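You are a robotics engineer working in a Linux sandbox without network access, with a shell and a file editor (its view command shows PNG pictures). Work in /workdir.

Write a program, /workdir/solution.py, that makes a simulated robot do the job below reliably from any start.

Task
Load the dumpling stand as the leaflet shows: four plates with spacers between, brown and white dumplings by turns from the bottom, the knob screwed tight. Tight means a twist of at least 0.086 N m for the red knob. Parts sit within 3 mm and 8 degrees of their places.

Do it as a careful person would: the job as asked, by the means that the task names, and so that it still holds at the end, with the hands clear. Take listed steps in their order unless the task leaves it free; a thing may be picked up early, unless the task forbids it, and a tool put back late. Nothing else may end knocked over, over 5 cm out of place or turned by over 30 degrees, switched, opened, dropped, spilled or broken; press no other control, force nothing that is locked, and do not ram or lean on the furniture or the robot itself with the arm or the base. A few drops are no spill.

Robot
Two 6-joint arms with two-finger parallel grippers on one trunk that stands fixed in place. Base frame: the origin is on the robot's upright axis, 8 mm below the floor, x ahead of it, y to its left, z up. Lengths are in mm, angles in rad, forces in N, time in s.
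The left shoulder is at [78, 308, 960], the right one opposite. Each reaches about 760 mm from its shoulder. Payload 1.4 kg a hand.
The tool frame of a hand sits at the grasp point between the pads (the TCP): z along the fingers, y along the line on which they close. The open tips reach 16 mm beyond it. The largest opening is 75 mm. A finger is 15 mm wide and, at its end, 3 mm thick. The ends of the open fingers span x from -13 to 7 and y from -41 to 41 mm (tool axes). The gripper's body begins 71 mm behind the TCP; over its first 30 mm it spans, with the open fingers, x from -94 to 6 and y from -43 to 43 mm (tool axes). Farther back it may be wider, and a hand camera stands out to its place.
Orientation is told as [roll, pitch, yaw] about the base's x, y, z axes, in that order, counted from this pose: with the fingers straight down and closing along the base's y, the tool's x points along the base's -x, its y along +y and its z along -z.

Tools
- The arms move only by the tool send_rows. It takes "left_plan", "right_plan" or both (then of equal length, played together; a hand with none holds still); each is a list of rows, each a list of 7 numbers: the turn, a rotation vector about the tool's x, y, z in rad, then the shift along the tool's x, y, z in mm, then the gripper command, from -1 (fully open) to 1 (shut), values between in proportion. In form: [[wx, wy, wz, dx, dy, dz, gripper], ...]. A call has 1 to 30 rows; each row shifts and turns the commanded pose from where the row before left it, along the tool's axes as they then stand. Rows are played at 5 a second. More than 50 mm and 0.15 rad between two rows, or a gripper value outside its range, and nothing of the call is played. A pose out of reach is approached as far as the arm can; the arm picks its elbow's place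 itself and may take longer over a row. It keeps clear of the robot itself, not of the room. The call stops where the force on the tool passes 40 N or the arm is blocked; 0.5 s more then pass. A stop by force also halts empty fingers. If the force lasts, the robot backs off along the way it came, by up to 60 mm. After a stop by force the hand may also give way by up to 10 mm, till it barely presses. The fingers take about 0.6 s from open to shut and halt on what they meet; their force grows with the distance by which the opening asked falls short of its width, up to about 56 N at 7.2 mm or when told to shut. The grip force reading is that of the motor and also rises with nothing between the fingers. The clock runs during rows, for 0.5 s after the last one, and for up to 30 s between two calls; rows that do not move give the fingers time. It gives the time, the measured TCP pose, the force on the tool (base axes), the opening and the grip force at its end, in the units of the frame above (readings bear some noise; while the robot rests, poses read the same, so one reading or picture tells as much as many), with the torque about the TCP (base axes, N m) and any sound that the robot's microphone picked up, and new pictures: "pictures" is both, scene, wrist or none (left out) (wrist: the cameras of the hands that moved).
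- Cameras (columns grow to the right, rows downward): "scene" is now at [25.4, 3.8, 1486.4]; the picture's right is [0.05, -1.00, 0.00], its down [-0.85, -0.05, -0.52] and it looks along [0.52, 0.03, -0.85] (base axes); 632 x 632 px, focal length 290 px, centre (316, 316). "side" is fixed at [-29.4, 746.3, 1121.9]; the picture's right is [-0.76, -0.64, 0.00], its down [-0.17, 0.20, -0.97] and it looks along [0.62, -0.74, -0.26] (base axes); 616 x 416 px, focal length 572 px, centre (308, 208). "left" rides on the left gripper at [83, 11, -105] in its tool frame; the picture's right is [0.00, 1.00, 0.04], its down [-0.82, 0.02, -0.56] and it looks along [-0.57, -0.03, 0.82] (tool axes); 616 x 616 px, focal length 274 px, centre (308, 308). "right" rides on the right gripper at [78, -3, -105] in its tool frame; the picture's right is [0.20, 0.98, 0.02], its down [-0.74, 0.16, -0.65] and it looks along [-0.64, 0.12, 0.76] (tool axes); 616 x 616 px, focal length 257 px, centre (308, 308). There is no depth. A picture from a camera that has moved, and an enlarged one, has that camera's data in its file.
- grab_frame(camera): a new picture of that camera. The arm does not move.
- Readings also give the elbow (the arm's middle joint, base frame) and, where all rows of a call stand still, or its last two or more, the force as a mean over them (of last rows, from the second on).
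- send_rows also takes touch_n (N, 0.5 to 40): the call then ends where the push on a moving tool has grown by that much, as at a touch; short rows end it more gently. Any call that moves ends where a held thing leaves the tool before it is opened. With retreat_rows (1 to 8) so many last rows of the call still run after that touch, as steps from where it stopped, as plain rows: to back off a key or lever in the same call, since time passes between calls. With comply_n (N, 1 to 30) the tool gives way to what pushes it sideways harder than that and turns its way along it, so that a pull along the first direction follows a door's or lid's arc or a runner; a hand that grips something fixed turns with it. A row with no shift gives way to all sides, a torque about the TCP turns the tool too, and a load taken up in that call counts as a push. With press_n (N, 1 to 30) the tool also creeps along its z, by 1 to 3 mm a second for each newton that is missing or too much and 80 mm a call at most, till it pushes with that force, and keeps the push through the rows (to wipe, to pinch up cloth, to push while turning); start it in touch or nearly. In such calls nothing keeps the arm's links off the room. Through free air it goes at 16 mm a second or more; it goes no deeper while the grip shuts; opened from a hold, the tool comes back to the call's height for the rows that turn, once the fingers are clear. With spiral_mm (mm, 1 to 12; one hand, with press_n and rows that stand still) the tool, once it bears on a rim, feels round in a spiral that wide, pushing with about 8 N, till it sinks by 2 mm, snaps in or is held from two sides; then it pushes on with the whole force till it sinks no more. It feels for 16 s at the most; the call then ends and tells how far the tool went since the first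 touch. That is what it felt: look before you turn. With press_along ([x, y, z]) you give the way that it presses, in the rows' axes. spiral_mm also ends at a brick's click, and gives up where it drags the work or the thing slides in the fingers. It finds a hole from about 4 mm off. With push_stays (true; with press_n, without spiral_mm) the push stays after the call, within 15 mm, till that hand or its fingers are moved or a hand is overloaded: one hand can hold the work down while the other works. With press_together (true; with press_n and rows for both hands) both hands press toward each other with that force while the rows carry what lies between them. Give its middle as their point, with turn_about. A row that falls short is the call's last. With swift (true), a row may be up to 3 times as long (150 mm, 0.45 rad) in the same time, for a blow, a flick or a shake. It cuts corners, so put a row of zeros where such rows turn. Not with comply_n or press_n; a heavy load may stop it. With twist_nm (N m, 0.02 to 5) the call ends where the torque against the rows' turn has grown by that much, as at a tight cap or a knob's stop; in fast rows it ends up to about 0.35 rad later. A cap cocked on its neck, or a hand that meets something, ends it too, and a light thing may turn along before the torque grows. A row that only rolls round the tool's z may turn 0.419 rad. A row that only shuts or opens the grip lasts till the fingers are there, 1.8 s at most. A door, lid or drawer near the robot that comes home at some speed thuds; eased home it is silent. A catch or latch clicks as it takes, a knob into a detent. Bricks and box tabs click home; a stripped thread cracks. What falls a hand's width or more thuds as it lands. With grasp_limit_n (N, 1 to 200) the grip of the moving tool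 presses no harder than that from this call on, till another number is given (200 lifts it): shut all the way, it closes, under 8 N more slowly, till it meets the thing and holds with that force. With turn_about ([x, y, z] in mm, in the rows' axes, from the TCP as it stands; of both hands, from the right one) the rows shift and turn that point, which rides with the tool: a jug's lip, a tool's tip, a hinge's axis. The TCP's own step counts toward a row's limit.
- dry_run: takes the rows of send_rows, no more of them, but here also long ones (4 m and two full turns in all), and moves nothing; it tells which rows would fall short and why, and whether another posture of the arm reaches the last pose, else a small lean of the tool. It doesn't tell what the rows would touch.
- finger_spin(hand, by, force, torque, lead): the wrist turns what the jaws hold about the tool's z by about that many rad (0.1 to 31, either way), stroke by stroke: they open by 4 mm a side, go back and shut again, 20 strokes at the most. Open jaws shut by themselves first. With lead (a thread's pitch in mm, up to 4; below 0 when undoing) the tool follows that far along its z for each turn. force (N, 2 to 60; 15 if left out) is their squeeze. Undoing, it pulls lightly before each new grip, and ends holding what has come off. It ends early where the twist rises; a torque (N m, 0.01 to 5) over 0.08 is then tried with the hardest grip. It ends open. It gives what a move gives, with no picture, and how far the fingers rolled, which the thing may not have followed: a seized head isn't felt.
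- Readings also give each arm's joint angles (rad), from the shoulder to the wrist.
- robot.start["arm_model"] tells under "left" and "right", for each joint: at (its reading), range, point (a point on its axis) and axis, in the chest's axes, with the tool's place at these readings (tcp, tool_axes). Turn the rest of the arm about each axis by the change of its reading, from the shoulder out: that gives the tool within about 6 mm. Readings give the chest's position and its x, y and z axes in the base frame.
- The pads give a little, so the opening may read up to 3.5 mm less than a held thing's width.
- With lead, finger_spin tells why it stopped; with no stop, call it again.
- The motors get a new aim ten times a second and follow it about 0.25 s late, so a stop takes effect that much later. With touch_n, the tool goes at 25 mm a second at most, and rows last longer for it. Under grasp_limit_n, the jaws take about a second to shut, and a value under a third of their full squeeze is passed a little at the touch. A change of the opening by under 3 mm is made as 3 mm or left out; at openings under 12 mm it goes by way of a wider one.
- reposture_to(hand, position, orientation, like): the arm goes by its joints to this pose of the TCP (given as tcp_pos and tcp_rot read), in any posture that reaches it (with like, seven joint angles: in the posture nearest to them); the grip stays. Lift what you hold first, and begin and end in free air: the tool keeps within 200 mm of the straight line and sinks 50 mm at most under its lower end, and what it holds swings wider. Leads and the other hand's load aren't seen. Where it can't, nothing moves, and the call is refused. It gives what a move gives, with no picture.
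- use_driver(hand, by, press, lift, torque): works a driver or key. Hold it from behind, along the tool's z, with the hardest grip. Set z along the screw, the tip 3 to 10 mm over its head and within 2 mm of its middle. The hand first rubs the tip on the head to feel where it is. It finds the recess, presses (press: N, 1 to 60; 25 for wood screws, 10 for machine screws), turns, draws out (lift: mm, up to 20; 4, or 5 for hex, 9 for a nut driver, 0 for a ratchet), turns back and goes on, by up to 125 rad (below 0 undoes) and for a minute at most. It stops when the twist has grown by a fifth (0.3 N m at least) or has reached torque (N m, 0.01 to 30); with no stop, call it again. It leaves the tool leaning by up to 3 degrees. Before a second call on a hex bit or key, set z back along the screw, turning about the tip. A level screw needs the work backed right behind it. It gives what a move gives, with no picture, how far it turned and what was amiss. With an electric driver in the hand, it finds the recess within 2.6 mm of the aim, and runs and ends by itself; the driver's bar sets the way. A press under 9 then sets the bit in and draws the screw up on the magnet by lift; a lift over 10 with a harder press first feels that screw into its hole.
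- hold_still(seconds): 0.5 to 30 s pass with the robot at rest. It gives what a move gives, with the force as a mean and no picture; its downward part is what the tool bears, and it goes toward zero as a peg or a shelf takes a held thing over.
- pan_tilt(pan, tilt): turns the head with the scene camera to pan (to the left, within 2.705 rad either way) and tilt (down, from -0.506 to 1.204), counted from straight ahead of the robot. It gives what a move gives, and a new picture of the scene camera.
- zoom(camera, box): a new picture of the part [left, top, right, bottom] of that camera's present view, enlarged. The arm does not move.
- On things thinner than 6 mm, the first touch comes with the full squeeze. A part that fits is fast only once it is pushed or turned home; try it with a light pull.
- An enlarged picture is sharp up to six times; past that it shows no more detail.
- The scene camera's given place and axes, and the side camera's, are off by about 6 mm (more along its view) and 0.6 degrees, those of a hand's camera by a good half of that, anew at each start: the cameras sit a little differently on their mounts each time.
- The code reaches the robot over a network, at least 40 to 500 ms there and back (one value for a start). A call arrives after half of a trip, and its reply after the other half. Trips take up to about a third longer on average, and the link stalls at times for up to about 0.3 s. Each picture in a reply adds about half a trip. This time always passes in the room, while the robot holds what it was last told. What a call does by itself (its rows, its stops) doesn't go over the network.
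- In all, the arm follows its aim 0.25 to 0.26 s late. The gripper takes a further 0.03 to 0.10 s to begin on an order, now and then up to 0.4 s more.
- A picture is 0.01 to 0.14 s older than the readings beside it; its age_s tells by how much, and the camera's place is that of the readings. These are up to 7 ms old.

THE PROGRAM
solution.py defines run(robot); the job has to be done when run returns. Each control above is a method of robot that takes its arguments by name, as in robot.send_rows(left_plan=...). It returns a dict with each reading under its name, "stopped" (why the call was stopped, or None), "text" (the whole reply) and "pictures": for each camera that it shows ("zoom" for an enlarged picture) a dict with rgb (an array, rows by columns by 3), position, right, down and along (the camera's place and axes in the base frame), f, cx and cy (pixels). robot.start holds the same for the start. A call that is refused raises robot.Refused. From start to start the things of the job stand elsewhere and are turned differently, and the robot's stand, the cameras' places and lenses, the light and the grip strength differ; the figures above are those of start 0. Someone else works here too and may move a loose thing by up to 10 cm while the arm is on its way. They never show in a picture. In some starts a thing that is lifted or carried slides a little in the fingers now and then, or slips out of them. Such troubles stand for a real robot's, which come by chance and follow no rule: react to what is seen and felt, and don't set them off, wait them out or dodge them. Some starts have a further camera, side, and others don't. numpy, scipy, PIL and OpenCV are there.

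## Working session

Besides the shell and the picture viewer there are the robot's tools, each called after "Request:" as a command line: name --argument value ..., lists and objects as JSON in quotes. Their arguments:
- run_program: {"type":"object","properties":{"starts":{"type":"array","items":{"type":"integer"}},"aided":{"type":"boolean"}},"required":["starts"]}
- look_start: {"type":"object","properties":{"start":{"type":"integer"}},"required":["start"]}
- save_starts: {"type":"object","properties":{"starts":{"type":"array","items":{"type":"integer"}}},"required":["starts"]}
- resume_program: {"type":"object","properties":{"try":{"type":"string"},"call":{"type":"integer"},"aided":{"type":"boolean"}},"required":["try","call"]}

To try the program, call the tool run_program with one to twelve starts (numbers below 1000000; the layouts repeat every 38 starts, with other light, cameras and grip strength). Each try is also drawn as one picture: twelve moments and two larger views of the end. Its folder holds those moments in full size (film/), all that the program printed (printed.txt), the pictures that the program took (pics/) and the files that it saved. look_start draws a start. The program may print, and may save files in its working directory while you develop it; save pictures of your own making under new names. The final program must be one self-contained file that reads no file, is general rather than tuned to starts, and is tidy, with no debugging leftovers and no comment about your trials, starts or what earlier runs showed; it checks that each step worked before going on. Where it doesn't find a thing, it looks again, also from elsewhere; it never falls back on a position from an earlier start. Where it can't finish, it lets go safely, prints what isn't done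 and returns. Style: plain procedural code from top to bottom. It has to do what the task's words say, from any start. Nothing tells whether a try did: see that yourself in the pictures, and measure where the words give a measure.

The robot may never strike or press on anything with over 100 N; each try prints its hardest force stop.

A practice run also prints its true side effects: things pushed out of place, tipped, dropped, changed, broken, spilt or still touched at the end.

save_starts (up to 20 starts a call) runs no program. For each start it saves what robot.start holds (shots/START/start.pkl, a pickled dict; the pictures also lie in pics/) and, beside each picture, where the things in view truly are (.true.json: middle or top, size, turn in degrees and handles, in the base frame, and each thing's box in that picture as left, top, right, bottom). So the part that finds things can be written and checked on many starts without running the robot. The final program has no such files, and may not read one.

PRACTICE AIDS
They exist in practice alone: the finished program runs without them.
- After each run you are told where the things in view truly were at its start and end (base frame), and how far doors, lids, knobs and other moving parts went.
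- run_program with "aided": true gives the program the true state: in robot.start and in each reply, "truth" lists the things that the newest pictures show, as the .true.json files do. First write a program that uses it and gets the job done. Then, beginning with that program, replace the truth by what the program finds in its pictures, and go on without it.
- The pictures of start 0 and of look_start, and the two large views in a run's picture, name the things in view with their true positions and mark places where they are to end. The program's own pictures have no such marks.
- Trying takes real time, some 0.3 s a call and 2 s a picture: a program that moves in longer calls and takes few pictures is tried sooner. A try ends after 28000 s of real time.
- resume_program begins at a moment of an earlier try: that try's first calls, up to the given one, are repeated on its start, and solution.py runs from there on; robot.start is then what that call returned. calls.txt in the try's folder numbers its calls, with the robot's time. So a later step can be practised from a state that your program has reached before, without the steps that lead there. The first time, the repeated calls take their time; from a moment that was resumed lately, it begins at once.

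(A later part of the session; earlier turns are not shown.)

Request:
run_program --starts '[228,232,237,241,245,249,253,257,260,264]' --aided false

```text
start 228: the program ran to its end; ended at 2971 s after 1686 calls; force stops 0; side effects: none; picture: runs/074_start228/film.png
truly, at the start (base frame, mm): stand foot middle [646.0, -34.0, 850.0], turned 178.0 degrees; steamer plate middle [676.0, 138.0, 767.0], turned -137.0 degrees; brown dumpling middle [570.0, -389.0, 777.0], turned -153.0 degrees; brown dumpling middle [514.0, -378.0, 777.0], turned 159.0 degrees; brown dumpling middle [438.0, -342.0, 777.0], turned 162.0 degrees; black spacer middle [520.0, 57.0, 766.0], turned 19.0 degrees; steamer plate middle [721.0, 285.0, 767.0], turned 97.0 degrees; white dumpling middle [597.0, -245.0, 777.0], turned -151.0 degrees; white dumpling middle [527.0, -228.0, 777.0], turned -138.0 degrees; white dumpling middle [478.0, -204.0, 777.0], turned -9.0 degrees; black spacer middle [495.0, 7.0, 766.0], turned -2.0 degrees; steamer plate middle [520.0, 166.0, 767.0], turned 74.0 degrees; brown dumpling middle [586.0, -299.0, 777.0], turned -153.0 degrees; brown dumpling middle [522.0, -306.0, 777.0], turned -134.0 degrees; brown dumpling middle [463.0, -268.0, 777.0], turned 32.0 degrees; black spacer middle [501.0, -55.0, 766.0], turned 27.0 degrees
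truly, at the end (base frame, mm): stand foot middle [614.0, -9.0, 850.0], turned 149.0 degrees; steamer plate middle [614.0, -9.0, 829.0], turned 82.0 degrees; brown dumpling middle [598.0, 26.0, 793.0], turned 177.0 degrees; brown dumpling middle [600.0, 26.0, 882.0], turned 159.0 degrees; brown dumpling middle [652.0, -15.0, 793.0], turned 34.0 degrees; steamer plate middle [615.0, -10.0, 918.0], turned -35.0 degrees; white dumpling middle [653.0, -12.0, 927.0], turned 64.0 degrees; white dumpling middle [591.0, -41.0, 927.0], turned -128.0 degrees; white dumpling middle [653.0, -15.0, 838.0], turned -158.0 degrees; black spacer middle [615.0, -9.0, 851.0], turned -38.0 degrees; steamer plate middle [614.0, -9.0, 873.0], turned -38.0 degrees; brown dumpling middle [591.0, -39.0, 882.0], turned -140.0 degrees; brown dumpling middle [653.0, -14.0, 882.0], turned 89.0 degrees; brown dumpling middle [591.0, -40.0, 793.0], turned 43.0 degrees; black spacer middle [615.0, -8.0, 806.0], turned -29.0 degrees; steamer plate middle [614.0, -9.0, 784.0], turned -37.0 degrees
The stand is loaded: parts within 1.3 mm and 1 degrees, knob twisted with 0.16 N m.

start 232: the program ran to its end; ended at 2986 s after 1744 calls; force stops 0; side effects: none; picture: runs/074_start232/film.png
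truly, at the start (base frame, mm): stand foot middle [517.0, -38.0, 841.0], turned -88.0 degrees; steamer plate middle [588.0, 99.0, 760.0], turned -69.0 degrees; brown dumpling middle [487.0, -393.0, 770.0], turned -87.0 degrees; brown dumpling middle [423.0, -403.0, 770.0], turned -164.0 degrees; brown dumpling middle [369.0, -387.0, 770.0], turned -63.0 degrees; black spacer middle [412.0, 27.0, 759.0], turned 0.0 degrees; steamer plate middle [627.0, 254.0, 760.0], turned 6.0 degrees; white dumpling middle [498.0, -256.0, 770.0], turned 72.0 degrees; white dumpling middle [443.0, -242.0, 770.0], turned -16.0 degrees; white dumpling middle [364.0, -246.0, 770.0], turned -124.0 degrees; black spacer middle [408.0, -45.0, 759.0], turned -162.0 degrees; steamer plate middle [426.0, 148.0, 760.0], turned -53.0 degrees; brown dumpling middle [498.0, -339.0, 770.0], turned 143.0 degrees; brown dumpling middle [446.0, -326.0, 770.0], turned -45.0 degrees; brown dumpling middle [381.0, -322.0, 770.0], turned 32.0 degrees; black spacer middle [392.0, -99.0, 759.0], turned -22.0 degrees
truly, at the end (base frame, mm): stand foot middle [514.0, -32.0, 841.0], turned -103.0 degrees; steamer plate middle [514.0, -32.0, 864.0], turned 102.0 degrees; brown dumpling middle [504.0, -70.0, 786.0], turned -45.0 degrees; brown dumpling middle [550.0, -24.0, 786.0], turned 65.0 degrees; brown dumpling middle [503.0, -68.0, 873.0], turned 13.0 degrees; black spacer middle [515.0, -32.0, 799.0], turned -8.0 degrees; steamer plate middle [514.0, -33.0, 821.0], turned -138.0 degrees; white dumpling middle [550.0, -24.0, 913.0], turned -19.0 degrees; white dumpling middle [551.0, -24.0, 830.0], turned -157.0 degrees; white dumpling middle [504.0, -68.0, 917.0], turned -54.0 degrees; black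 spacer middle [515.0, -32.0, 886.0], turned -168.0 degrees; steamer plate middle [515.0, -33.0, 908.0], turned 105.0 degrees; brown dumpling middle [551.0, -22.0, 873.0], turned 33.0 degrees; brown dumpling middle [487.0, -6.0, 786.0], turned -63.0 degrees; brown dumpling middle [489.0, -5.0, 873.0], turned 65.0 degrees; black spacer middle [514.0, -32.0, 842.0], turned -75.0 degrees
Stopped, as no further white dumpling is to be seen. Not done: white dumpling.

start 237: the program ran to its end; ended at 2453 s after 1917 calls; force stops 0; side effects: none; picture: runs/074_start237/film.png
truly, at the start (base frame, mm): stand foot middle [538.0, -33.0, 841.0], turned -112.0 degrees; steamer plate middle [598.0, 114.0, 758.0], turned 76.0 degrees; brown dumpling middle [415.0, -216.0, 768.0], turned 82.0 degrees; brown dumpling middle [492.0, -206.0, 768.0], turned -39.0 degrees; brown dumpling middle [554.0, -221.0, 768.0], turned -141.0 degrees; black spacer middle [438.0, 16.0, 757.0], turned -146.0 degrees; steamer plate middle [598.0, 263.0, 758.0], turned -156.0 degrees; white dumpling middle [398.0, -326.0, 768.0], turned -59.0 degrees; white dumpling middle [466.0, -347.0, 768.0], turned -143.0 degrees; white dumpling middle [516.0, -356.0, 768.0], turned -175.0 degrees; black spacer middle [430.0, -52.0, 757.0], turned -152.0 degrees; steamer plate middle [435.0, 128.0, 758.0], turned 119.0 degrees; brown dumpling middle [399.0, -278.0, 768.0], turned 125.0 degrees; brown dumpling middle [475.0, -275.0, 768.0], turned -137.0 degrees; brown dumpling middle [546.0, -283.0, 768.0], turned -9.0 degrees; black spacer middle [427.0, -97.0, 757.0], turned -59.0 degrees
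truly, at the end (base frame, mm): stand foot middle [528.0, -30.0, 841.0], turned -127.0 degrees; steamer plate middle [528.0, -30.0, 820.0], turned -137.0 degrees; brown dumpling middle [518.0, -67.0, 784.0], turned 109.0 degrees; brown dumpling middle [500.0, -3.0, 784.0], turned -50.0 degrees; brown dumpling middle [563.0, -21.0, 873.0], turned 96.0 degrees; black spacer middle [528.0, -29.0, 797.0], turned -176.0 degrees; steamer plate middle [528.0, -29.0, 909.0], turned -14.0 degrees; white dumpling middle [518.0, -65.0, 918.0], turned -24.0 degrees; white dumpling middle [564.0, -21.0, 829.0], turned 100.0 degrees; white dumpling middle [500.0, -2.0, 918.0], turned -170.0 degrees; black spacer middle [529.0, -29.0, 842.0], turned -144.0 degrees; steamer plate middle [528.0, -30.0, 775.0], turned -15.0 degrees; brown dumpling middle [501.0, -2.0, 873.0], turned 177.0 degrees; brown dumpling middle [566.0, -20.0, 784.0], turned 89.0 degrees; brown dumpling middle [517.0, -66.0, 873.0], turned -10.0 degrees; black spacer middle [528.0, -29.0, 887.0], turned -87.0 degrees
The stand is loaded: parts within 2.1 mm and 1 degrees, knob twisted with 0.29 N m.

start 241: the program ran to its end; ended at 2022 s after 1437 calls; force stops 0; side effects: none; picture: runs/074_start241/film.png
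truly, at the start (base frame, mm): stand foot middle [565.0, -111.0, 843.0], turned -9.0 degrees; steamer plate middle [630.0, 83.0, 760.0], turned 122.0 degrees; brown dumpling middle [554.0, -428.0, 771.0], turned -126.0 degrees; brown dumpling middle [491.0, -422.0, 771.0], turned -16.0 degrees; brown dumpling middle [431.0, -437.0, 771.0], turned -147.0 degrees; black spacer middle [475.0, -42.0, 759.0], turned -178.0 degrees; steamer plate middle [663.0, 227.0, 760.0], turned 122.0 degrees; white dumpling middle [563.0, -304.0, 771.0], turned -29.0 degrees; white dumpling middle [497.0, -304.0, 771.0], turned -124.0 degrees; white dumpling middle [419.0, -303.0, 771.0], turned 17.0 degrees; black spacer middle [467.0, -74.0, 759.0], turned 134.0 degrees; steamer plate middle [471.0, 86.0, 760.0], turned -12.0 degrees; brown dumpling middle [554.0, -364.0, 771.0], turned 136.0 degrees; brown dumpling middle [495.0, -361.0, 771.0], turned 26.0 degrees; brown dumpling middle [431.0, -349.0, 771.0], turned 160.0 degrees; black spacer middle [454.0, -134.0, 759.0], turned -58.0 degrees
truly, at the end (base frame, mm): stand foot middle [561.0, -110.0, 843.0], turned -20.0 degrees; steamer plate middle [561.0, -110.0, 912.0], turned -22.0 degrees; brown dumpling middle [547.0, -146.0, 787.0], turned -64.0 degrees; brown dumpling middle [538.0, -80.0, 787.0], turned -7.0 degrees; brown dumpling middle [600.0, -104.0, 787.0], turned 104.0 degrees; black spacer middle [562.0, -110.0, 800.0], turned -178.0 degrees; steamer plate middle [562.0, -109.0, 822.0], turned -24.0 degrees; white dumpling middle [536.0, -80.0, 921.0], turned -36.0 degrees; white dumpling middle [540.0, -78.0, 832.0], turned -131.0 degrees; white dumpling middle [599.0, -104.0, 921.0], turned -107.0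 degrees; black spacer middle [562.0, -110.0, 845.0], turned 108.0 degrees; steamer plate middle [562.0, -110.0, 778.0], turned -142.0 degrees; brown dumpling middle [539.0, -78.0, 877.0], turned 114.0 degrees; brown dumpling middle [600.0, -104.0, 877.0], turned -96.0 degrees; brown dumpling middle [547.0, -144.0, 877.0], turned -118.0 degrees; black spacer middle [562.0, -110.0, 890.0], turned -50.0 degrees
The stand is loaded: parts within 2.0 mm and 1 degrees, knob twisted with 0.18 N m.

start 245: the program ran to its end; ended at 2084 s after 1523 calls; force stops 0; side effects: none; picture: runs/074_start245/film.png
truly, at the start (base frame, mm): stand foot middle [445.0, -35.0, 851.0], turned -97.0 degrees; steamer plate middle [531.0, 143.0, 767.0], turned -17.0 degrees; brown dumpling middle [420.0, -389.0, 777.0], turned 137.0 degrees; brown dumpling middle [353.0, -378.0, 777.0], turned 32.0 degrees; brown dumpling middle [272.0, -356.0, 777.0], turned 129.0 degrees; black spacer middle [360.0, 76.0, 766.0], turned -171.0 degrees; steamer plate middle [569.0, 316.0, 767.0], turned 18.0 degrees; white dumpling middle [447.0, -234.0, 777.0], turned 12.0 degrees; white dumpling middle [389.0, -231.0, 777.0], turned -149.0 degrees; white dumpling middle [310.0, -231.0, 777.0], turned 145.0 degrees; black spacer middle [342.0, 0.0, 766.0], turned -32.0 degrees; steamer plate middle [384.0, 174.0, 767.0], turned 160.0 degrees; brown dumpling middle [451.0, -318.0, 777.0], turned -95.0 degrees; brown dumpling middle [352.0, -296.0, 777.0], turned -74.0 degrees; brown dumpling middle [301.0, -293.0, 777.0], turned 147.0 degrees; black spacer middle [340.0, -60.0, 766.0], turned 19.0 degrees
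truly, at the end (base frame, mm): stand foot middle [443.0, -34.0, 851.0], turned -101.0 degrees; steamer plate middle [443.0, -34.0, 920.0], turned -121.0 degrees; brown dumpling middle [477.0, -15.0, 794.0], turned 11.0 degrees; brown dumpling middle [409.0, -15.0, 794.0], turned 80.0 degrees; brown dumpling middle [441.0, -74.0, 884.0], turned -92.0 degrees; black spacer middle [444.0, -34.0, 852.0], turned -164.0 degrees; steamer plate middle [443.0, -35.0, 830.0], turned -122.0 degrees; white dumpling middle [441.0, -74.0, 839.0], turned 16.0 degrees; white dumpling middle [411.0, -14.0, 839.0], turned -129.0 degrees; white dumpling middle [442.0, -73.0, 930.0], turned 125.0 degrees; black spacer middle [443.0, -34.0, 807.0], turned -3.0 degrees; steamer plate middle [443.0, -35.0, 875.0], turned -3.0 degrees; brown dumpling middle [409.0, -14.0, 884.0], turned -71.0 degrees; brown dumpling middle [442.0, -75.0, 794.0], turned -28.0 degrees; brown dumpling middle [478.0, -17.0, 884.0], turned -40.0 degrees; black spacer middle [443.0, -34.0, 898.0], turned 20.0 degrees
The stand is loaded: parts within 1.4 mm and 1 degrees, knob twisted with 0.33 N m.

start 249: the program ran to its end; ended at 2326 s after 1526 calls; force stops 0; side effects: none; picture: runs/074_start249/film.png
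truly, at the start (base frame, mm): stand foot middle [515.0, -97.0, 840.0], turned -101.0 degrees; steamer plate middle [589.0, 66.0, 761.0], turned 20.0 degrees; brown dumpling middle [430.0, -431.0, 771.0], turned 120.0 degrees; brown dumpling middle [372.0, -405.0, 771.0], turned 10.0 degrees; brown dumpling middle [308.0, -367.0, 771.0], turned -47.0 degrees; black spacer middle [414.0, -28.0, 760.0], turned -137.0 degrees; steamer plate middle [619.0, 209.0, 761.0], turned -65.0 degrees; white dumpling middle [467.0, -297.0, 771.0], turned 106.0 degrees; white dumpling middle [410.0, -288.0, 771.0], turned 149.0 degrees; white dumpling middle [369.0, -263.0, 771.0], turned 108.0 degrees; black spacer middle [398.0, -82.0, 760.0], turned -48.0 degrees; steamer plate middle [436.0, 83.0, 761.0], turned -111.0 degrees; brown dumpling middle [434.0, -362.0, 771.0], turned 176.0 degrees; brown dumpling middle [392.0, -331.0, 771.0], turned -88.0 degrees; brown dumpling middle [324.0, -319.0, 771.0], turned 160.0 degrees; black spacer middle [401.0, -126.0, 760.0], turned -106.0 degrees
truly, at the end (base frame, mm): stand foot middle [510.0, -102.0, 840.0], turned -109.0 degrees; steamer plate middle [510.0, -102.0, 820.0], turned -135.0 degrees; brown dumpling middle [501.0, -137.0, 786.0], turned 131.0 degrees; brown dumpling middle [483.0, -75.0, 786.0], turned 60.0 degrees; brown dumpling middle [484.0, -75.0, 872.0], turned 17.0 degrees; black spacer middle [510.0, -101.0, 799.0], turned 179.0 degrees; steamer plate middle [510.0, -102.0, 906.0], turned 107.0 degrees; white dumpling middle [545.0, -90.0, 915.0], turned -6.0 degrees; white dumpling middle [482.0, -76.0, 915.0], turned 145.0 degrees; white dumpling middle [502.0, -137.0, 915.0], turned 114.0 degrees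; black spacer middle [511.0, -101.0, 842.0], turned -44.0 degrees; steamer plate middle [510.0, -101.0, 777.0], turned 106.0 degrees; brown dumpling middle [546.0, -90.0, 786.0], turned 99.0 degrees; brown dumpling middle [546.0, -92.0, 872.0], turned 102.0 degrees; brown dumpling middle [501.0, -137.0, 872.0], turned -95.0 degrees; black spacer middle [510.0, -101.0, 885.0], turned -152.0 degrees
The stand is loaded: parts within 1.2 mm and 2 degrees, knob twisted with 0.27 N m.

start 253: the program ran to its end; ended at 2533 s after 1879 calls; force stops 0; side effects: none; picture: runs/074_start253/film.png
truly, at the start (base frame, mm): stand foot middle [478.0, -217.0, 848.0], turned 70.0 degrees; steamer plate middle [507.0, -14.0, 764.0], turned -71.0 degrees; brown dumpling middle [376.0, -558.0, 775.0], turned -75.0 degrees; brown dumpling middle [300.0, -530.0, 775.0], turned 47.0 degrees; brown dumpling middle [248.0, -515.0, 775.0], turned 74.0 degrees; black spacer middle [321.0, -113.0, 763.0], turned -152.0 degrees; steamer plate middle [540.0, 143.0, 764.0], turned 95.0 degrees; white dumpling middle [415.0, -419.0, 775.0], turned -38.0 degrees; white dumpling middle [348.0, -404.0, 775.0], turned 116.0 degrees; white dumpling middle [264.0, -388.0, 775.0], turned -72.0 degrees; black spacer middle [323.0, -153.0, 763.0], turned -161.0 degrees; steamer plate middle [357.0, 2.0, 764.0], turned -70.0 degrees; brown dumpling middle [379.0, -499.0, 775.0], turned -131.0 degrees; brown dumpling middle [317.0, -479.0, 775.0], turned 141.0 degrees; brown dumpling middle [245.0, -466.0, 775.0], turned 110.0 degrees; black spacer middle [294.0, -229.0, 763.0], turned -44.0 degrees
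truly, at the end (base frame, mm): stand foot middle [475.0, -214.0, 848.0], turned 59.0 degrees; steamer plate middle [475.0, -214.0, 827.0], turned -153.0 degrees; brown dumpling middle [514.0, -216.0, 791.0], turned -145.0 degrees; brown dumpling middle [514.0, -215.0, 881.0], turned 20.0 degrees; brown dumpling middle [458.0, -180.0, 881.0], turned -177.0 degrees; black spacer middle [475.0, -214.0, 894.0], turned -146.0 degrees; steamer plate middle [475.0, -214.0, 782.0], turned -31.0 degrees; white dumpling middle [514.0, -216.0, 836.0], turned 151.0 degrees; white dumpling middle [455.0, -247.0, 836.0], turned -152.0 degrees; white dumpling middle [455.0, -247.0, 926.0], turned 36.0 degrees; black spacer middle [475.0, -214.0, 849.0], turned 106.0 degrees; steamer plate middle [474.0, -214.0, 872.0], turned -152.0 degrees; brown dumpling middle [455.0, -248.0, 791.0], turned -23.0 degrees; brown dumpling middle [456.0, -179.0, 791.0], turned 170.0 degrees; brown dumpling middle [454.0, -247.0, 881.0], turned 44.0 degrees; black spacer middle [475.0, -213.0, 804.0], turned -33.0 degrees
The stand is loaded: parts within 1.7 mm and 1 degrees, knob twisted with 0.23 N m.

start 257: the program ran to its end; ended at 2820 s after 1651 calls; force stops 0; side effects: none; picture: runs/074_start257/film.png
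truly, at the start (base frame, mm): stand foot middle [531.0, 209.0, 837.0], turned -65.0 degrees; steamer plate middle [547.0, 366.0, 758.0], turned -161.0 degrees; brown dumpling middle [637.0, -149.0, 768.0], turned 136.0 degrees; brown dumpling middle [563.0, -147.0, 768.0], turned 156.0 degrees; brown dumpling middle [514.0, -162.0, 768.0], turned -148.0 degrees; black spacer middle [416.0, 249.0, 757.0], turned 114.0 degrees; steamer plate middle [529.0, 542.0, 758.0], turned 121.0 degrees; white dumpling middle [625.0, -24.0, 768.0], turned -13.0 degrees; white dumpling middle [537.0, -31.0, 768.0], turned -87.0 degrees; white dumpling middle [456.0, -48.0, 768.0], turned 127.0 degrees; black spacer middle [458.0, 169.0, 757.0], turned -165.0 degrees; steamer plate middle [398.0, 363.0, 758.0], turned 10.0 degrees; brown dumpling middle [619.0, -87.0, 768.0], turned -143.0 degrees; brown dumpling middle [563.0, -84.0, 768.0], turned 137.0 degrees; brown dumpling middle [482.0, -100.0, 768.0], turned -99.0 degrees; black spacer middle [437.0, 112.0, 757.0], turned -134.0 degrees
truly, at the end (base frame, mm): stand foot middle [498.0, 194.0, 837.0], turned -83.0 degrees; steamer plate middle [498.0, 194.0, 817.0], turned 2.0 degrees; brown dumpling middle [465.0, 211.0, 869.0], turned 144.0 degrees; brown dumpling middle [530.0, 213.0, 869.0], turned 29.0 degrees; brown dumpling middle [528.0, 214.0, 783.0], turned 116.0 degrees; black spacer middle [498.0, 195.0, 881.0], turned 93.0 degrees; steamer plate middle [498.0, 194.0, 903.0], turned -116.0 degrees; white dumpling middle [500.0, 159.0, 911.0], turned 7.0 degrees; white dumpling middle [465.0, 212.0, 826.0], turned -102.0 degrees; white dumpling middle [464.0, 210.0, 911.0], turned 140.0 degrees; black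 spacer middle [498.0, 195.0, 796.0], turned 142.0 degrees; steamer plate middle [498.0, 194.0, 775.0], turned -116.0 degrees; brown dumpling middle [465.0, 209.0, 783.0], turned -153.0 degrees; brown dumpling middle [498.0, 158.0, 869.0], turned 172.0 degrees; brown dumpling middle [499.0, 157.0, 783.0], turned -98.0 degrees; black spacer middle [498.0, 195.0, 839.0], turned -179.0 degrees
The stand is loaded: parts within 2.1 mm and 1 degrees, knob twisted with 0.24 N m.

start 260: the program ran to its end; ended at 2661 s after 1747 calls; force stops 0; side effects: none; picture: runs/074_start260/film.png
truly, at the start (base frame, mm): stand foot middle [584.0, -205.0, 844.0], turned -112.0 degrees; steamer plate middle [660.0, -52.0, 765.0], turned 150.0 degrees; brown dumpling middle [529.0, -571.0, 775.0], turned 39.0 degrees; brown dumpling middle [483.0, -564.0, 775.0], turned -34.0 degrees; brown dumpling middle [394.0, -530.0, 775.0], turned -80.0 degrees; black spacer middle [494.0, -124.0, 764.0], turned 15.0 degrees; steamer plate middle [713.0, 106.0, 765.0], turned -139.0 degrees; white dumpling middle [557.0, -462.0, 775.0], turned 89.0 degrees; white dumpling middle [513.0, -450.0, 775.0], turned 100.0 degrees; white dumpling middle [429.0, -421.0, 775.0], turned 119.0 degrees; black spacer middle [478.0, -190.0, 764.0], turned 150.0 degrees; steamer plate middle [515.0, -15.0, 765.0], turned -178.0 degrees; brown dumpling middle [541.0, -524.0, 775.0], turned 133.0 degrees; brown dumpling middle [480.0, -497.0, 775.0], turned -58.0 degrees; brown dumpling middle [417.0, -468.0, 775.0], turned -17.0 degrees; black spacer middle [472.0, -254.0, 764.0], turned -14.0 degrees
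truly, at the end (base frame, mm): stand foot middle [585.0, -78.0, 844.0], turned -114.0 degrees; steamer plate middle [585.0, -79.0, 782.0], turned -25.0 degrees; brown dumpling middle [565.0, -47.0, 875.0], turned 58.0 degrees; brown dumpling middle [570.0, -111.0, 790.0], turned 22.0 degrees; brown dumpling middle [622.0, -75.0, 790.0], turned 180.0 degrees; black spacer middle [585.0, -78.0, 845.0], turned -34.0 degrees; steamer plate middle [584.0, -79.0, 909.0], turned 94.0 degrees; white dumpling middle [567.0, -111.0, 918.0], turned 121.0 degrees; white dumpling middle [568.0, -111.0, 833.0], turned 128.0 degrees; white dumpling middle [620.0, -76.0, 918.0], turned 14.0 degrees; black spacer middle [585.0, -78.0, 888.0], turned 114.0 degrees; steamer plate middle [584.0, -78.0, 824.0], turned 94.0 degrees; brown dumpling middle [622.0, -76.0, 875.0], turned 58.0 degrees; brown dumpling middle [563.0, -49.0, 790.0], turned -50.0 degrees; brown dumpling middle [567.0, -111.0, 875.0], turned -29.0 degrees; black spacer middle [585.0, -78.0, 803.0], turned -26.0 degrees
The stand is loaded: parts within 1.9 mm and 1 degrees, knob twisted with 0.21 N m.

start 264: the program ran to its end; ended at 2515 s after 1678 calls; force stops 0; side effects: none; picture: runs/074_start264/film.png
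truly, at the start (base frame, mm): stand foot middle [573.0, -65.0, 841.0], turned -101.0 degrees; steamer plate middle [626.0, 81.0, 759.0], turned 128.0 degrees; brown dumpling middle [584.0, -465.0, 769.0], turned 110.0 degrees; brown dumpling middle [512.0, -450.0, 769.0], turned 118.0 degrees; brown dumpling middle [446.0, -453.0, 769.0], turned 115.0 degrees; black spacer middle [477.0, -21.0, 758.0], turned -36.0 degrees; steamer plate middle [629.0, 239.0, 759.0], turned -179.0 degrees; white dumpling middle [588.0, -325.0, 769.0], turned -45.0 degrees; white dumpling middle [539.0, -322.0, 769.0], turned 90.0 degrees; white dumpling middle [470.0, -310.0, 769.0], turned 134.0 degrees; black spacer middle [498.0, -73.0, 758.0], turned -70.0 degrees; steamer plate middle [476.0, 87.0, 759.0], turned -61.0 degrees; brown dumpling middle [601.0, -396.0, 769.0], turned 61.0 degrees; brown dumpling middle [514.0, -373.0, 769.0], turned 152.0 degrees; brown dumpling middle [451.0, -379.0, 769.0], turned 84.0 degrees; black spacer middle [471.0, -131.0, 758.0], turned -141.0 degrees
truly, at the end (base frame, mm): stand foot middle [588.0, -70.0, 841.0], turned -98.0 degrees; steamer plate middle [588.0, -70.0, 864.0], turned -21.0 degrees; brown dumpling middle [574.0, -105.0, 874.0], turned 162.0 degrees; brown dumpling middle [626.0, -62.0, 785.0], turned 2.0 degrees; brown dumpling middle [563.0, -41.0, 785.0], turned 113.0 degrees; black spacer middle [589.0, -70.0, 842.0], turned -58.0 degrees; steamer plate middle [588.0, -71.0, 820.0], turned -20.0 degrees; white dumpling middle [575.0, -107.0, 918.0], turned -16.0 degrees; white dumpling middle [625.0, -63.0, 918.0], turned -23.0 degrees; white dumpling middle [564.0, -42.0, 829.0], turned 126.0 degrees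; black spacer middle [588.0, -70.0, 798.0], turned -90.0 degrees; steamer plate middle [588.0, -70.0, 909.0], turned -139.0 degrees; brown dumpling middle [626.0, -62.0, 874.0], turned -57.0 degrees; brown dumpling middle [575.0, -107.0, 785.0], turned -142.0 degrees; brown dumpling middle [564.0, -40.0, 874.0], turned 92.0 degrees; black spacer middle [589.0, -70.0, 887.0], turned -169.0 degrees
The stand is loaded: parts within 2.0 mm and 1 degrees, knob twisted with 0.23 N m.
```

```bash
cd /workdir && ls runs/074_start232 runs/074_start232/film; ls runs/074_start232/pics | wc -l; for s in 228 232 237 241 245 249 253 257 260 264; do echo == $s; cat runs/074_start$s/printed.txt | cut -c1-200 | head -8; grep -c -i thud runs/074_start$s/calls.txt; done; tail -5 runs/074_start232/calls.txt; python3 - <<'E'
from PIL import Image
import numpy as np
S=[228,232,237,241,245,249,253,257,260,264]
ims=[np.array(Image.open(f'/workdir/runs/074_start{s}/film.png').convert('RGB')) for s in S]
t=[i[600:1000,120:520] for i in ims]; u=[i[600:1000,760:1160] for i in ims]
Image.fromarray(np.vstack([np.hstack(t[:5]),np.hstack(u[:5]),np.hstack(t[5:]),np.hstack(u[5:])])).save('/tmp/m074.png')
E
```

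```text
runs/074_start232:
calls.txt
film
film.png
pics
printed.txt
solution.py

runs/074_start232/film:
00_0s.png
01_86s.png
02_146s.png
03_284s.png
04_542s.png
05_743s.png
06_1018s.png
07_1254s.png
08_1710s.png
09_2333s.png
10_2588s.png
11_2986s.png
898
== 228
The stand is loaded: parts within 1.3 mm and 1 degrees, knob twisted with 0.16 N m.
0
== 232
Stopped, as no further white dumpling is to be seen. Not done: white dumpling.
0
== 237
The stand is loaded: parts within 2.1 mm and 1 degrees, knob twisted with 0.29 N m.
0
== 241
The stand is loaded: parts within 2.0 mm and 1 degrees, knob twisted with 0.18 N m.
0
== 245
The stand is loaded: parts within 1.4 mm and 1 degrees, knob twisted with 0.33 N m.
0
== 249
The stand is loaded: parts within 1.2 mm and 2 degrees, knob twisted with 0.27 N m.
0
== 253
The stand is loaded: parts within 1.7 mm and 1 degrees, knob twisted with 0.23 N m.
0
== 257
The stand is loaded: parts within 2.1 mm and 1 degrees, knob twisted with 0.24 N m.
0
== 260
The stand is loaded: parts within 1.9 mm and 1 degrees, knob twisted with 0.21 N m.
0
== 264
The stand is loaded: parts within 2.0 mm and 1 degrees, knob twisted with 0.23 N m.
0
1740 2979.4 s send_rows
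1741 2979.7 s zoom
1742 2983.8 s send_rows
1743 2984.9 s reposture_to
1744 2986.0 s reposture_to
```

View /tmp/m074.png

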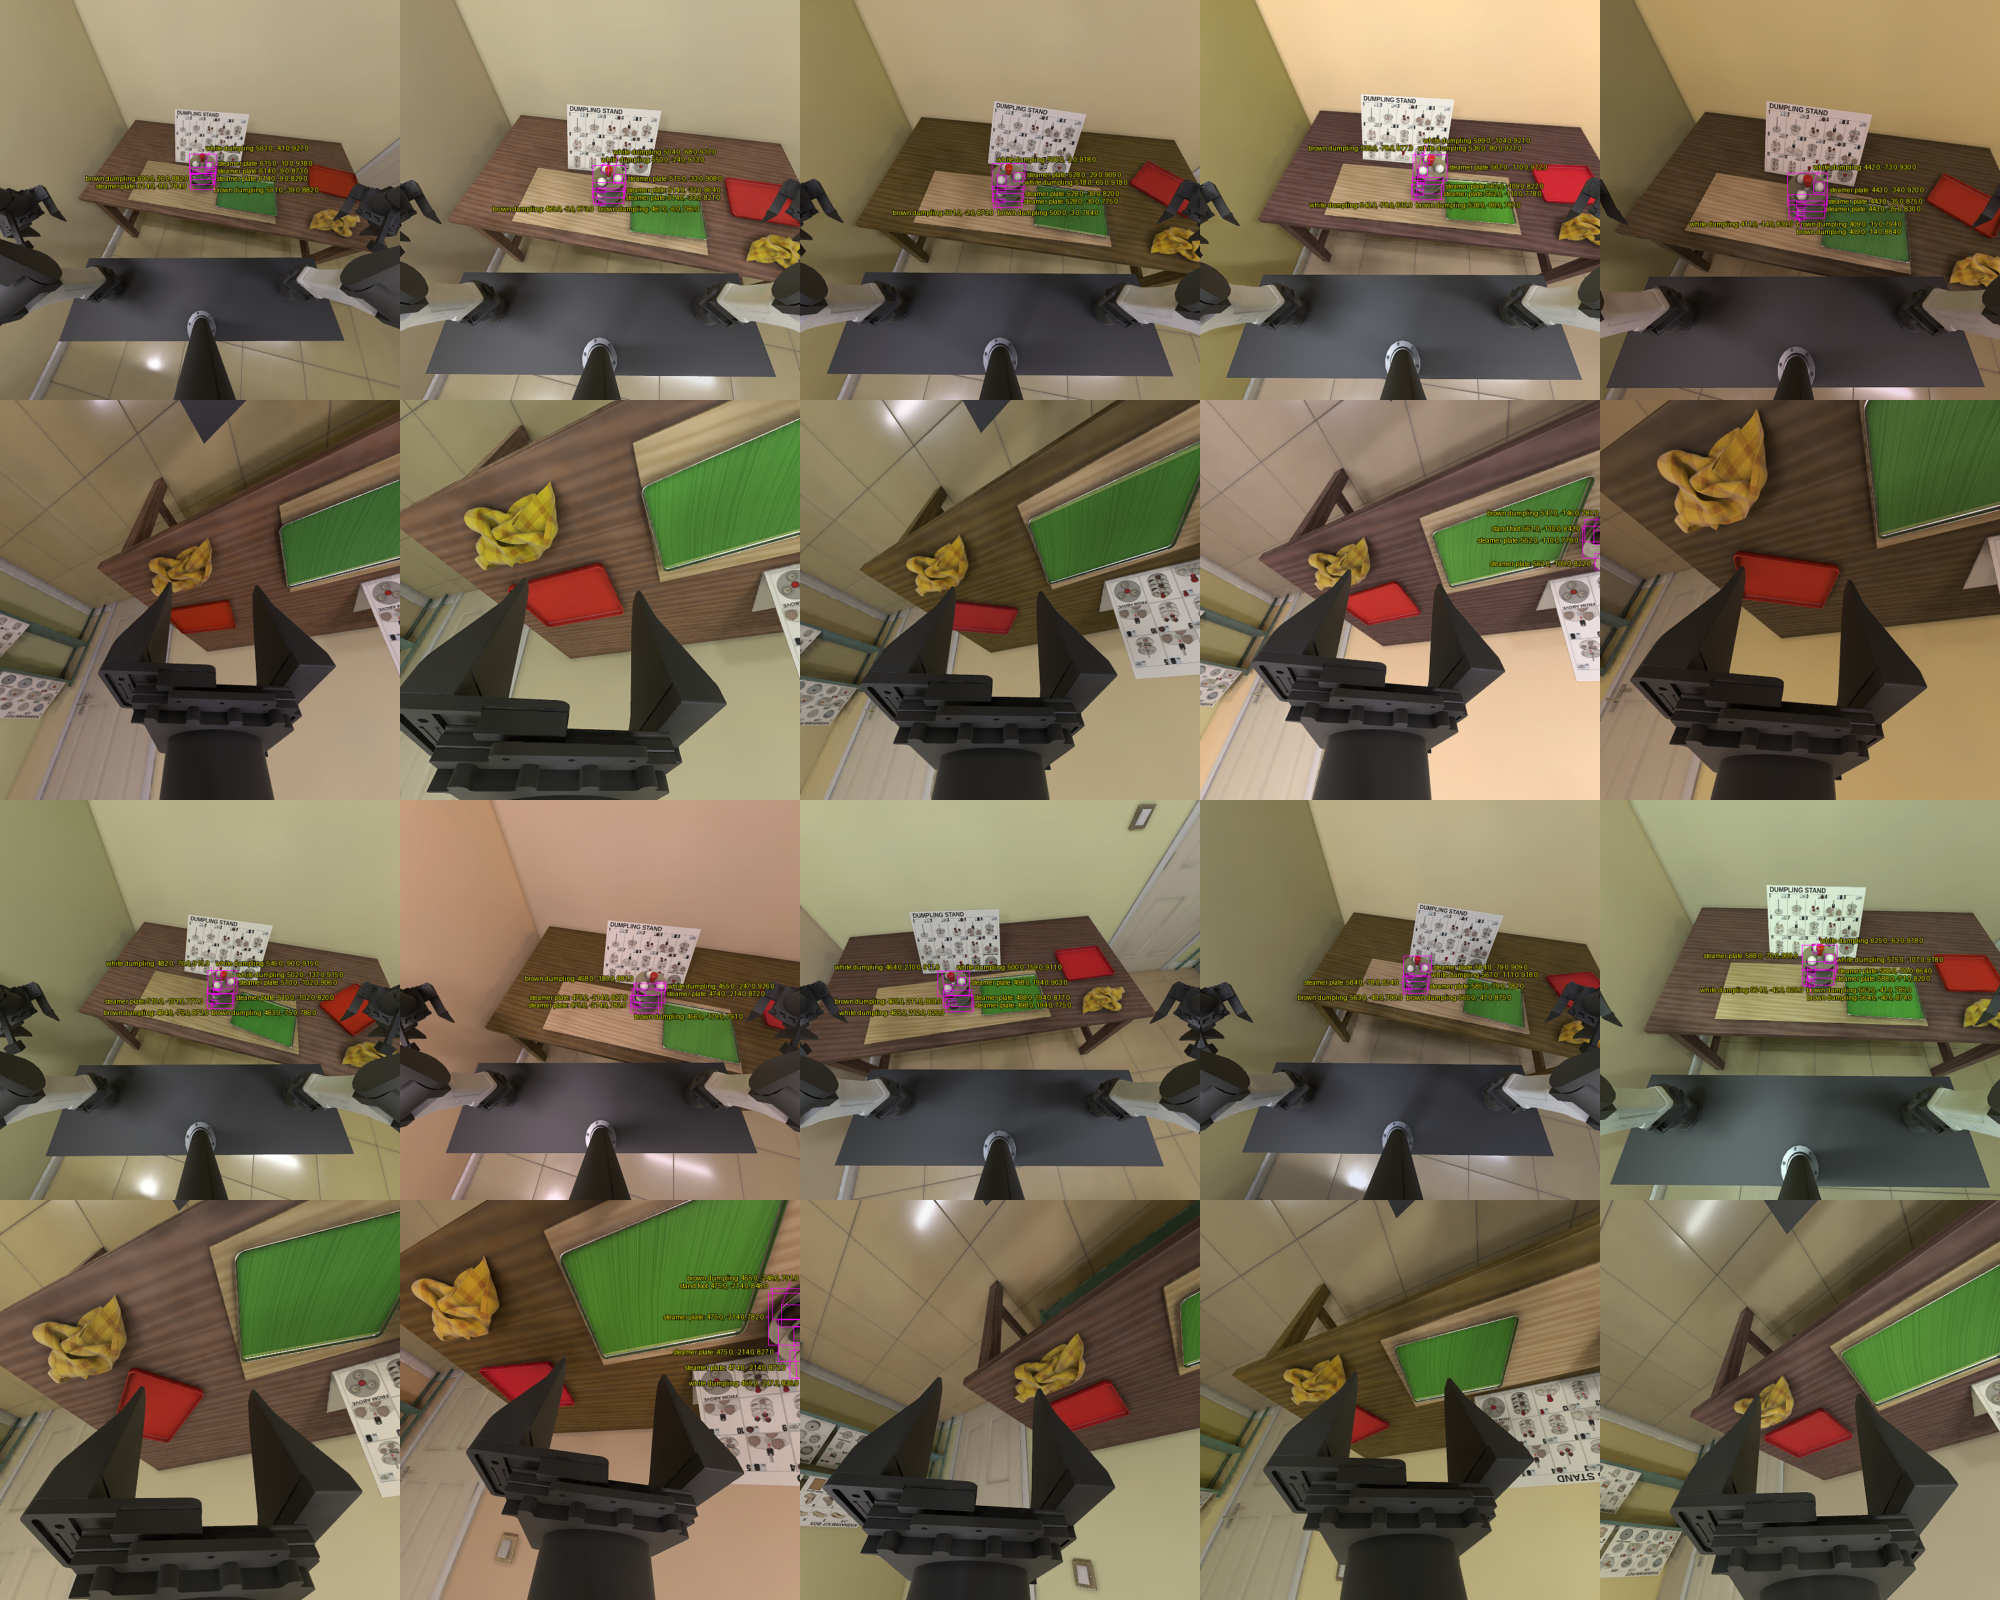

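View /workdir/runs/074_start232/film.png

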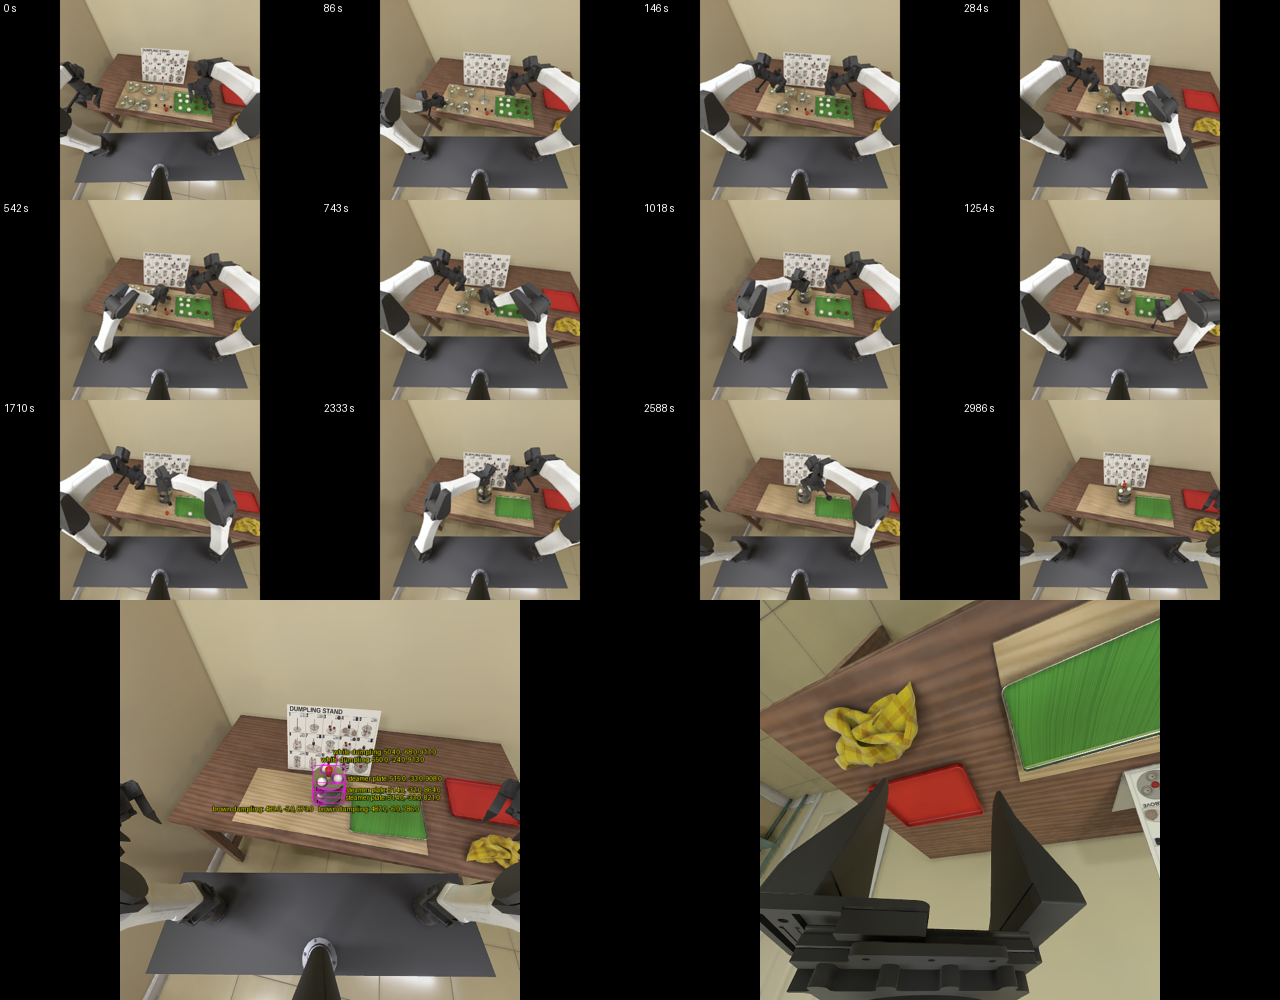

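```bash
cd /workdir && ls runs/074_start232/pics | grep png | tail -110 | tr '\n' ' '; awk '$2>1650' runs/074_start232/calls.txt | awk '{print $3}' | sort | uniq -c; grep -n -E "zoom|grab|pan" runs/074_start232/calls.txt | awk '$2>1650 {printf "%s@%s ", $1,$2}' | sed 's/[0-9]*://g' | cut -c1-2000
```

```text
551_zoom.png 554_zoom.png 555_zoom.png 560_zoom.png 561_zoom.png 565_zoom.png 566_zoom.png 567_zoom.png 571_right.png 572_zoom.png 575_right.png 610_right.png 612_zoom.png 613_zoom.png 615_zoom.png 616_zoom.png 619_zoom.png 620_zoom.png 625_zoom.png 626_zoom.png 627_zoom.png 631_right.png 634_right.png 639_right.png 641_zoom.png 642_zoom.png 645_zoom.png 646_zoom.png 657_zoom.png 658_zoom.png 662_left.png 666_left.png 672_left.png 674_zoom.png 675_zoom.png 678_zoom.png 679_zoom.png 691_zoom.png 692_zoom.png 696_right.png 697_zoom.png 700_right.png 769_right.png 772_zoom.png 773_zoom.png 775_zoom.png 776_zoom.png 782_zoom.png 783_zoom.png 788_zoom.png 789_zoom.png 790_zoom.png 792_zoom.png 793_zoom.png 797_zoom.png 799_zoom.png 802_zoom.png 804_zoom.png 807_zoom.png 808_zoom.png 812_right.png 813_zoom.png 816_right.png 856_right.png 859_zoom.png 860_zoom.png 862_zoom.png 863_zoom.png 872_zoom.png 873_zoom.png 876_zoom.png 877_zoom.png 880_zoom.png 881_zoom.png 886_zoom.png 887_zoom.png 888_zoom.png 892_right.png 893_zoom.png 898_right.png 918_right.png 920_zoom.png 921_zoom.png 923_zoom.png 924_zoom.png 927_zoom.png 928_zoom.png 932_zoom.png 933_zoom.png 934_zoom.png 938_right.png 939_zoom.png 940_zoom.png 944_right.png 945_zoom.png 946_zoom.png 952_right.png 954_zoom.png 955_zoom.png 957_zoom.png 958_zoom.png 968_zoom.png 969_zoom.png 973_left.png 977_left.png 982_left.png 984_zoom.png 985_zoom.png 988_zoom.png 989_zoom.png     693 s
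1080@1688.6 1082@1693.9 1083@1694.5 1085@1697.5 1086@1698.1 1094@1707.2 1095@1707.8 1099@1716.5 1100@1717.2 1101@1717.8 1105@1726.4 1106@1726.9 1109@1731.2 1148@1783.0 1150@1789.4 1151@1790.0 1153@1793.1 1154@1793.8 1157@1796.6 1158@1797.2 1162@1805.5 1163@1806.2 1164@1806.8 1168@1814.1 1172@1820.0 1178@1829.0 1180@1835.6 1181@1836.1 1185@1840.2 1186@1840.8 1195@1852.7 1196@1853.3 1206@1869.8 1207@1870.4 1215@1888.4 1216@1889.0 1220@1897.3 1222@1902.2 1227@1912.7 1228@1913.4 1234@1924.1 1236@1929.2 1241@1939.7 1242@1940.3 1247@1949.9 1249@1954.9 1254@1965.2 1255@1965.9 1260@1975.6 1262@1980.6 1267@1990.9 1268@1991.6 1273@2001.2 1275@2006.1 1280@2016.4 1281@2017.1 1286@2026.6 1288@2031.7 1293@2042.3 1294@2042.9 1299@2052.5 1301@2057.5 1306@2068.0 1307@2068.7 1312@2078.1 1314@2083.0 1319@2093.3 1320@2093.9 1326@2104.6 1328@2109.6 1333@2120.0 1334@2120.7 1339@2130.0 1341@2135.0 1346@2145.6 1347@2146.2 1353@2156.9 1355@2161.7 1360@2171.9 1361@2172.5 1368@2184.7 1370@2189.5 1375@2200.1 1376@2200.8 1381@2210.2 1383@2215.2 1388@2225.4 1389@2226.0 1394@2235.3 1396@2240.1 1401@2250.3 1402@2251.0 1407@2258.5 1409@2261.2 1411@2263.8 1413@2266.4 1415@2269.1 1417@2271.8 1419@2274.5 1421@2277.1 1423@2279.4 1428@2289.3 1429@2289.9 1435@2299.0 1437@2301.6 1439@2304.2 1445@2316.4 1446@2317.0 1447@2317.6 1448@2318.7 1449@2319.3 1450@2320.0 1451@2321.2 1452@2321.9 1456@2330.1 1457@2330.8 1461@2336.2 1462@2336.8 1463@2337.4 1570@2492.7 1571@2493.2 1572@2493.7 1573@2494.1 1574@2494.6 1576@2504.6 1579@2518.3 1582@2529.8 1585@2539.8 1588@2548.6 1591@2556.5 1595@2563.1 1596@2563.6 1597@2564.1 1598@2564.6 1599@2565.0 1601@2574.7 1604@2588.3 1607@2600.0 1610@2609.9 1613@2618.8 1616@2626.6 1620@2633.2 1621@2633.7 1622@2634.2 1623@2634.6 1624@2635.2 1626@2645.1 1629@2658.7 1632@2670.3 1635@2680.5 1638@2689.4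 1641@2697.3 1645@2703.9 1646@2704.4 1647@2704.8 1648@2705.3 1649@2705.7 1651@2715.8 1654@2729.8 1657@2741.5 1660@2751.4 1663@2760.4 1666@2768.3 1670@2774.8 1671@2775.3 1672@2775.8 1673@277
```

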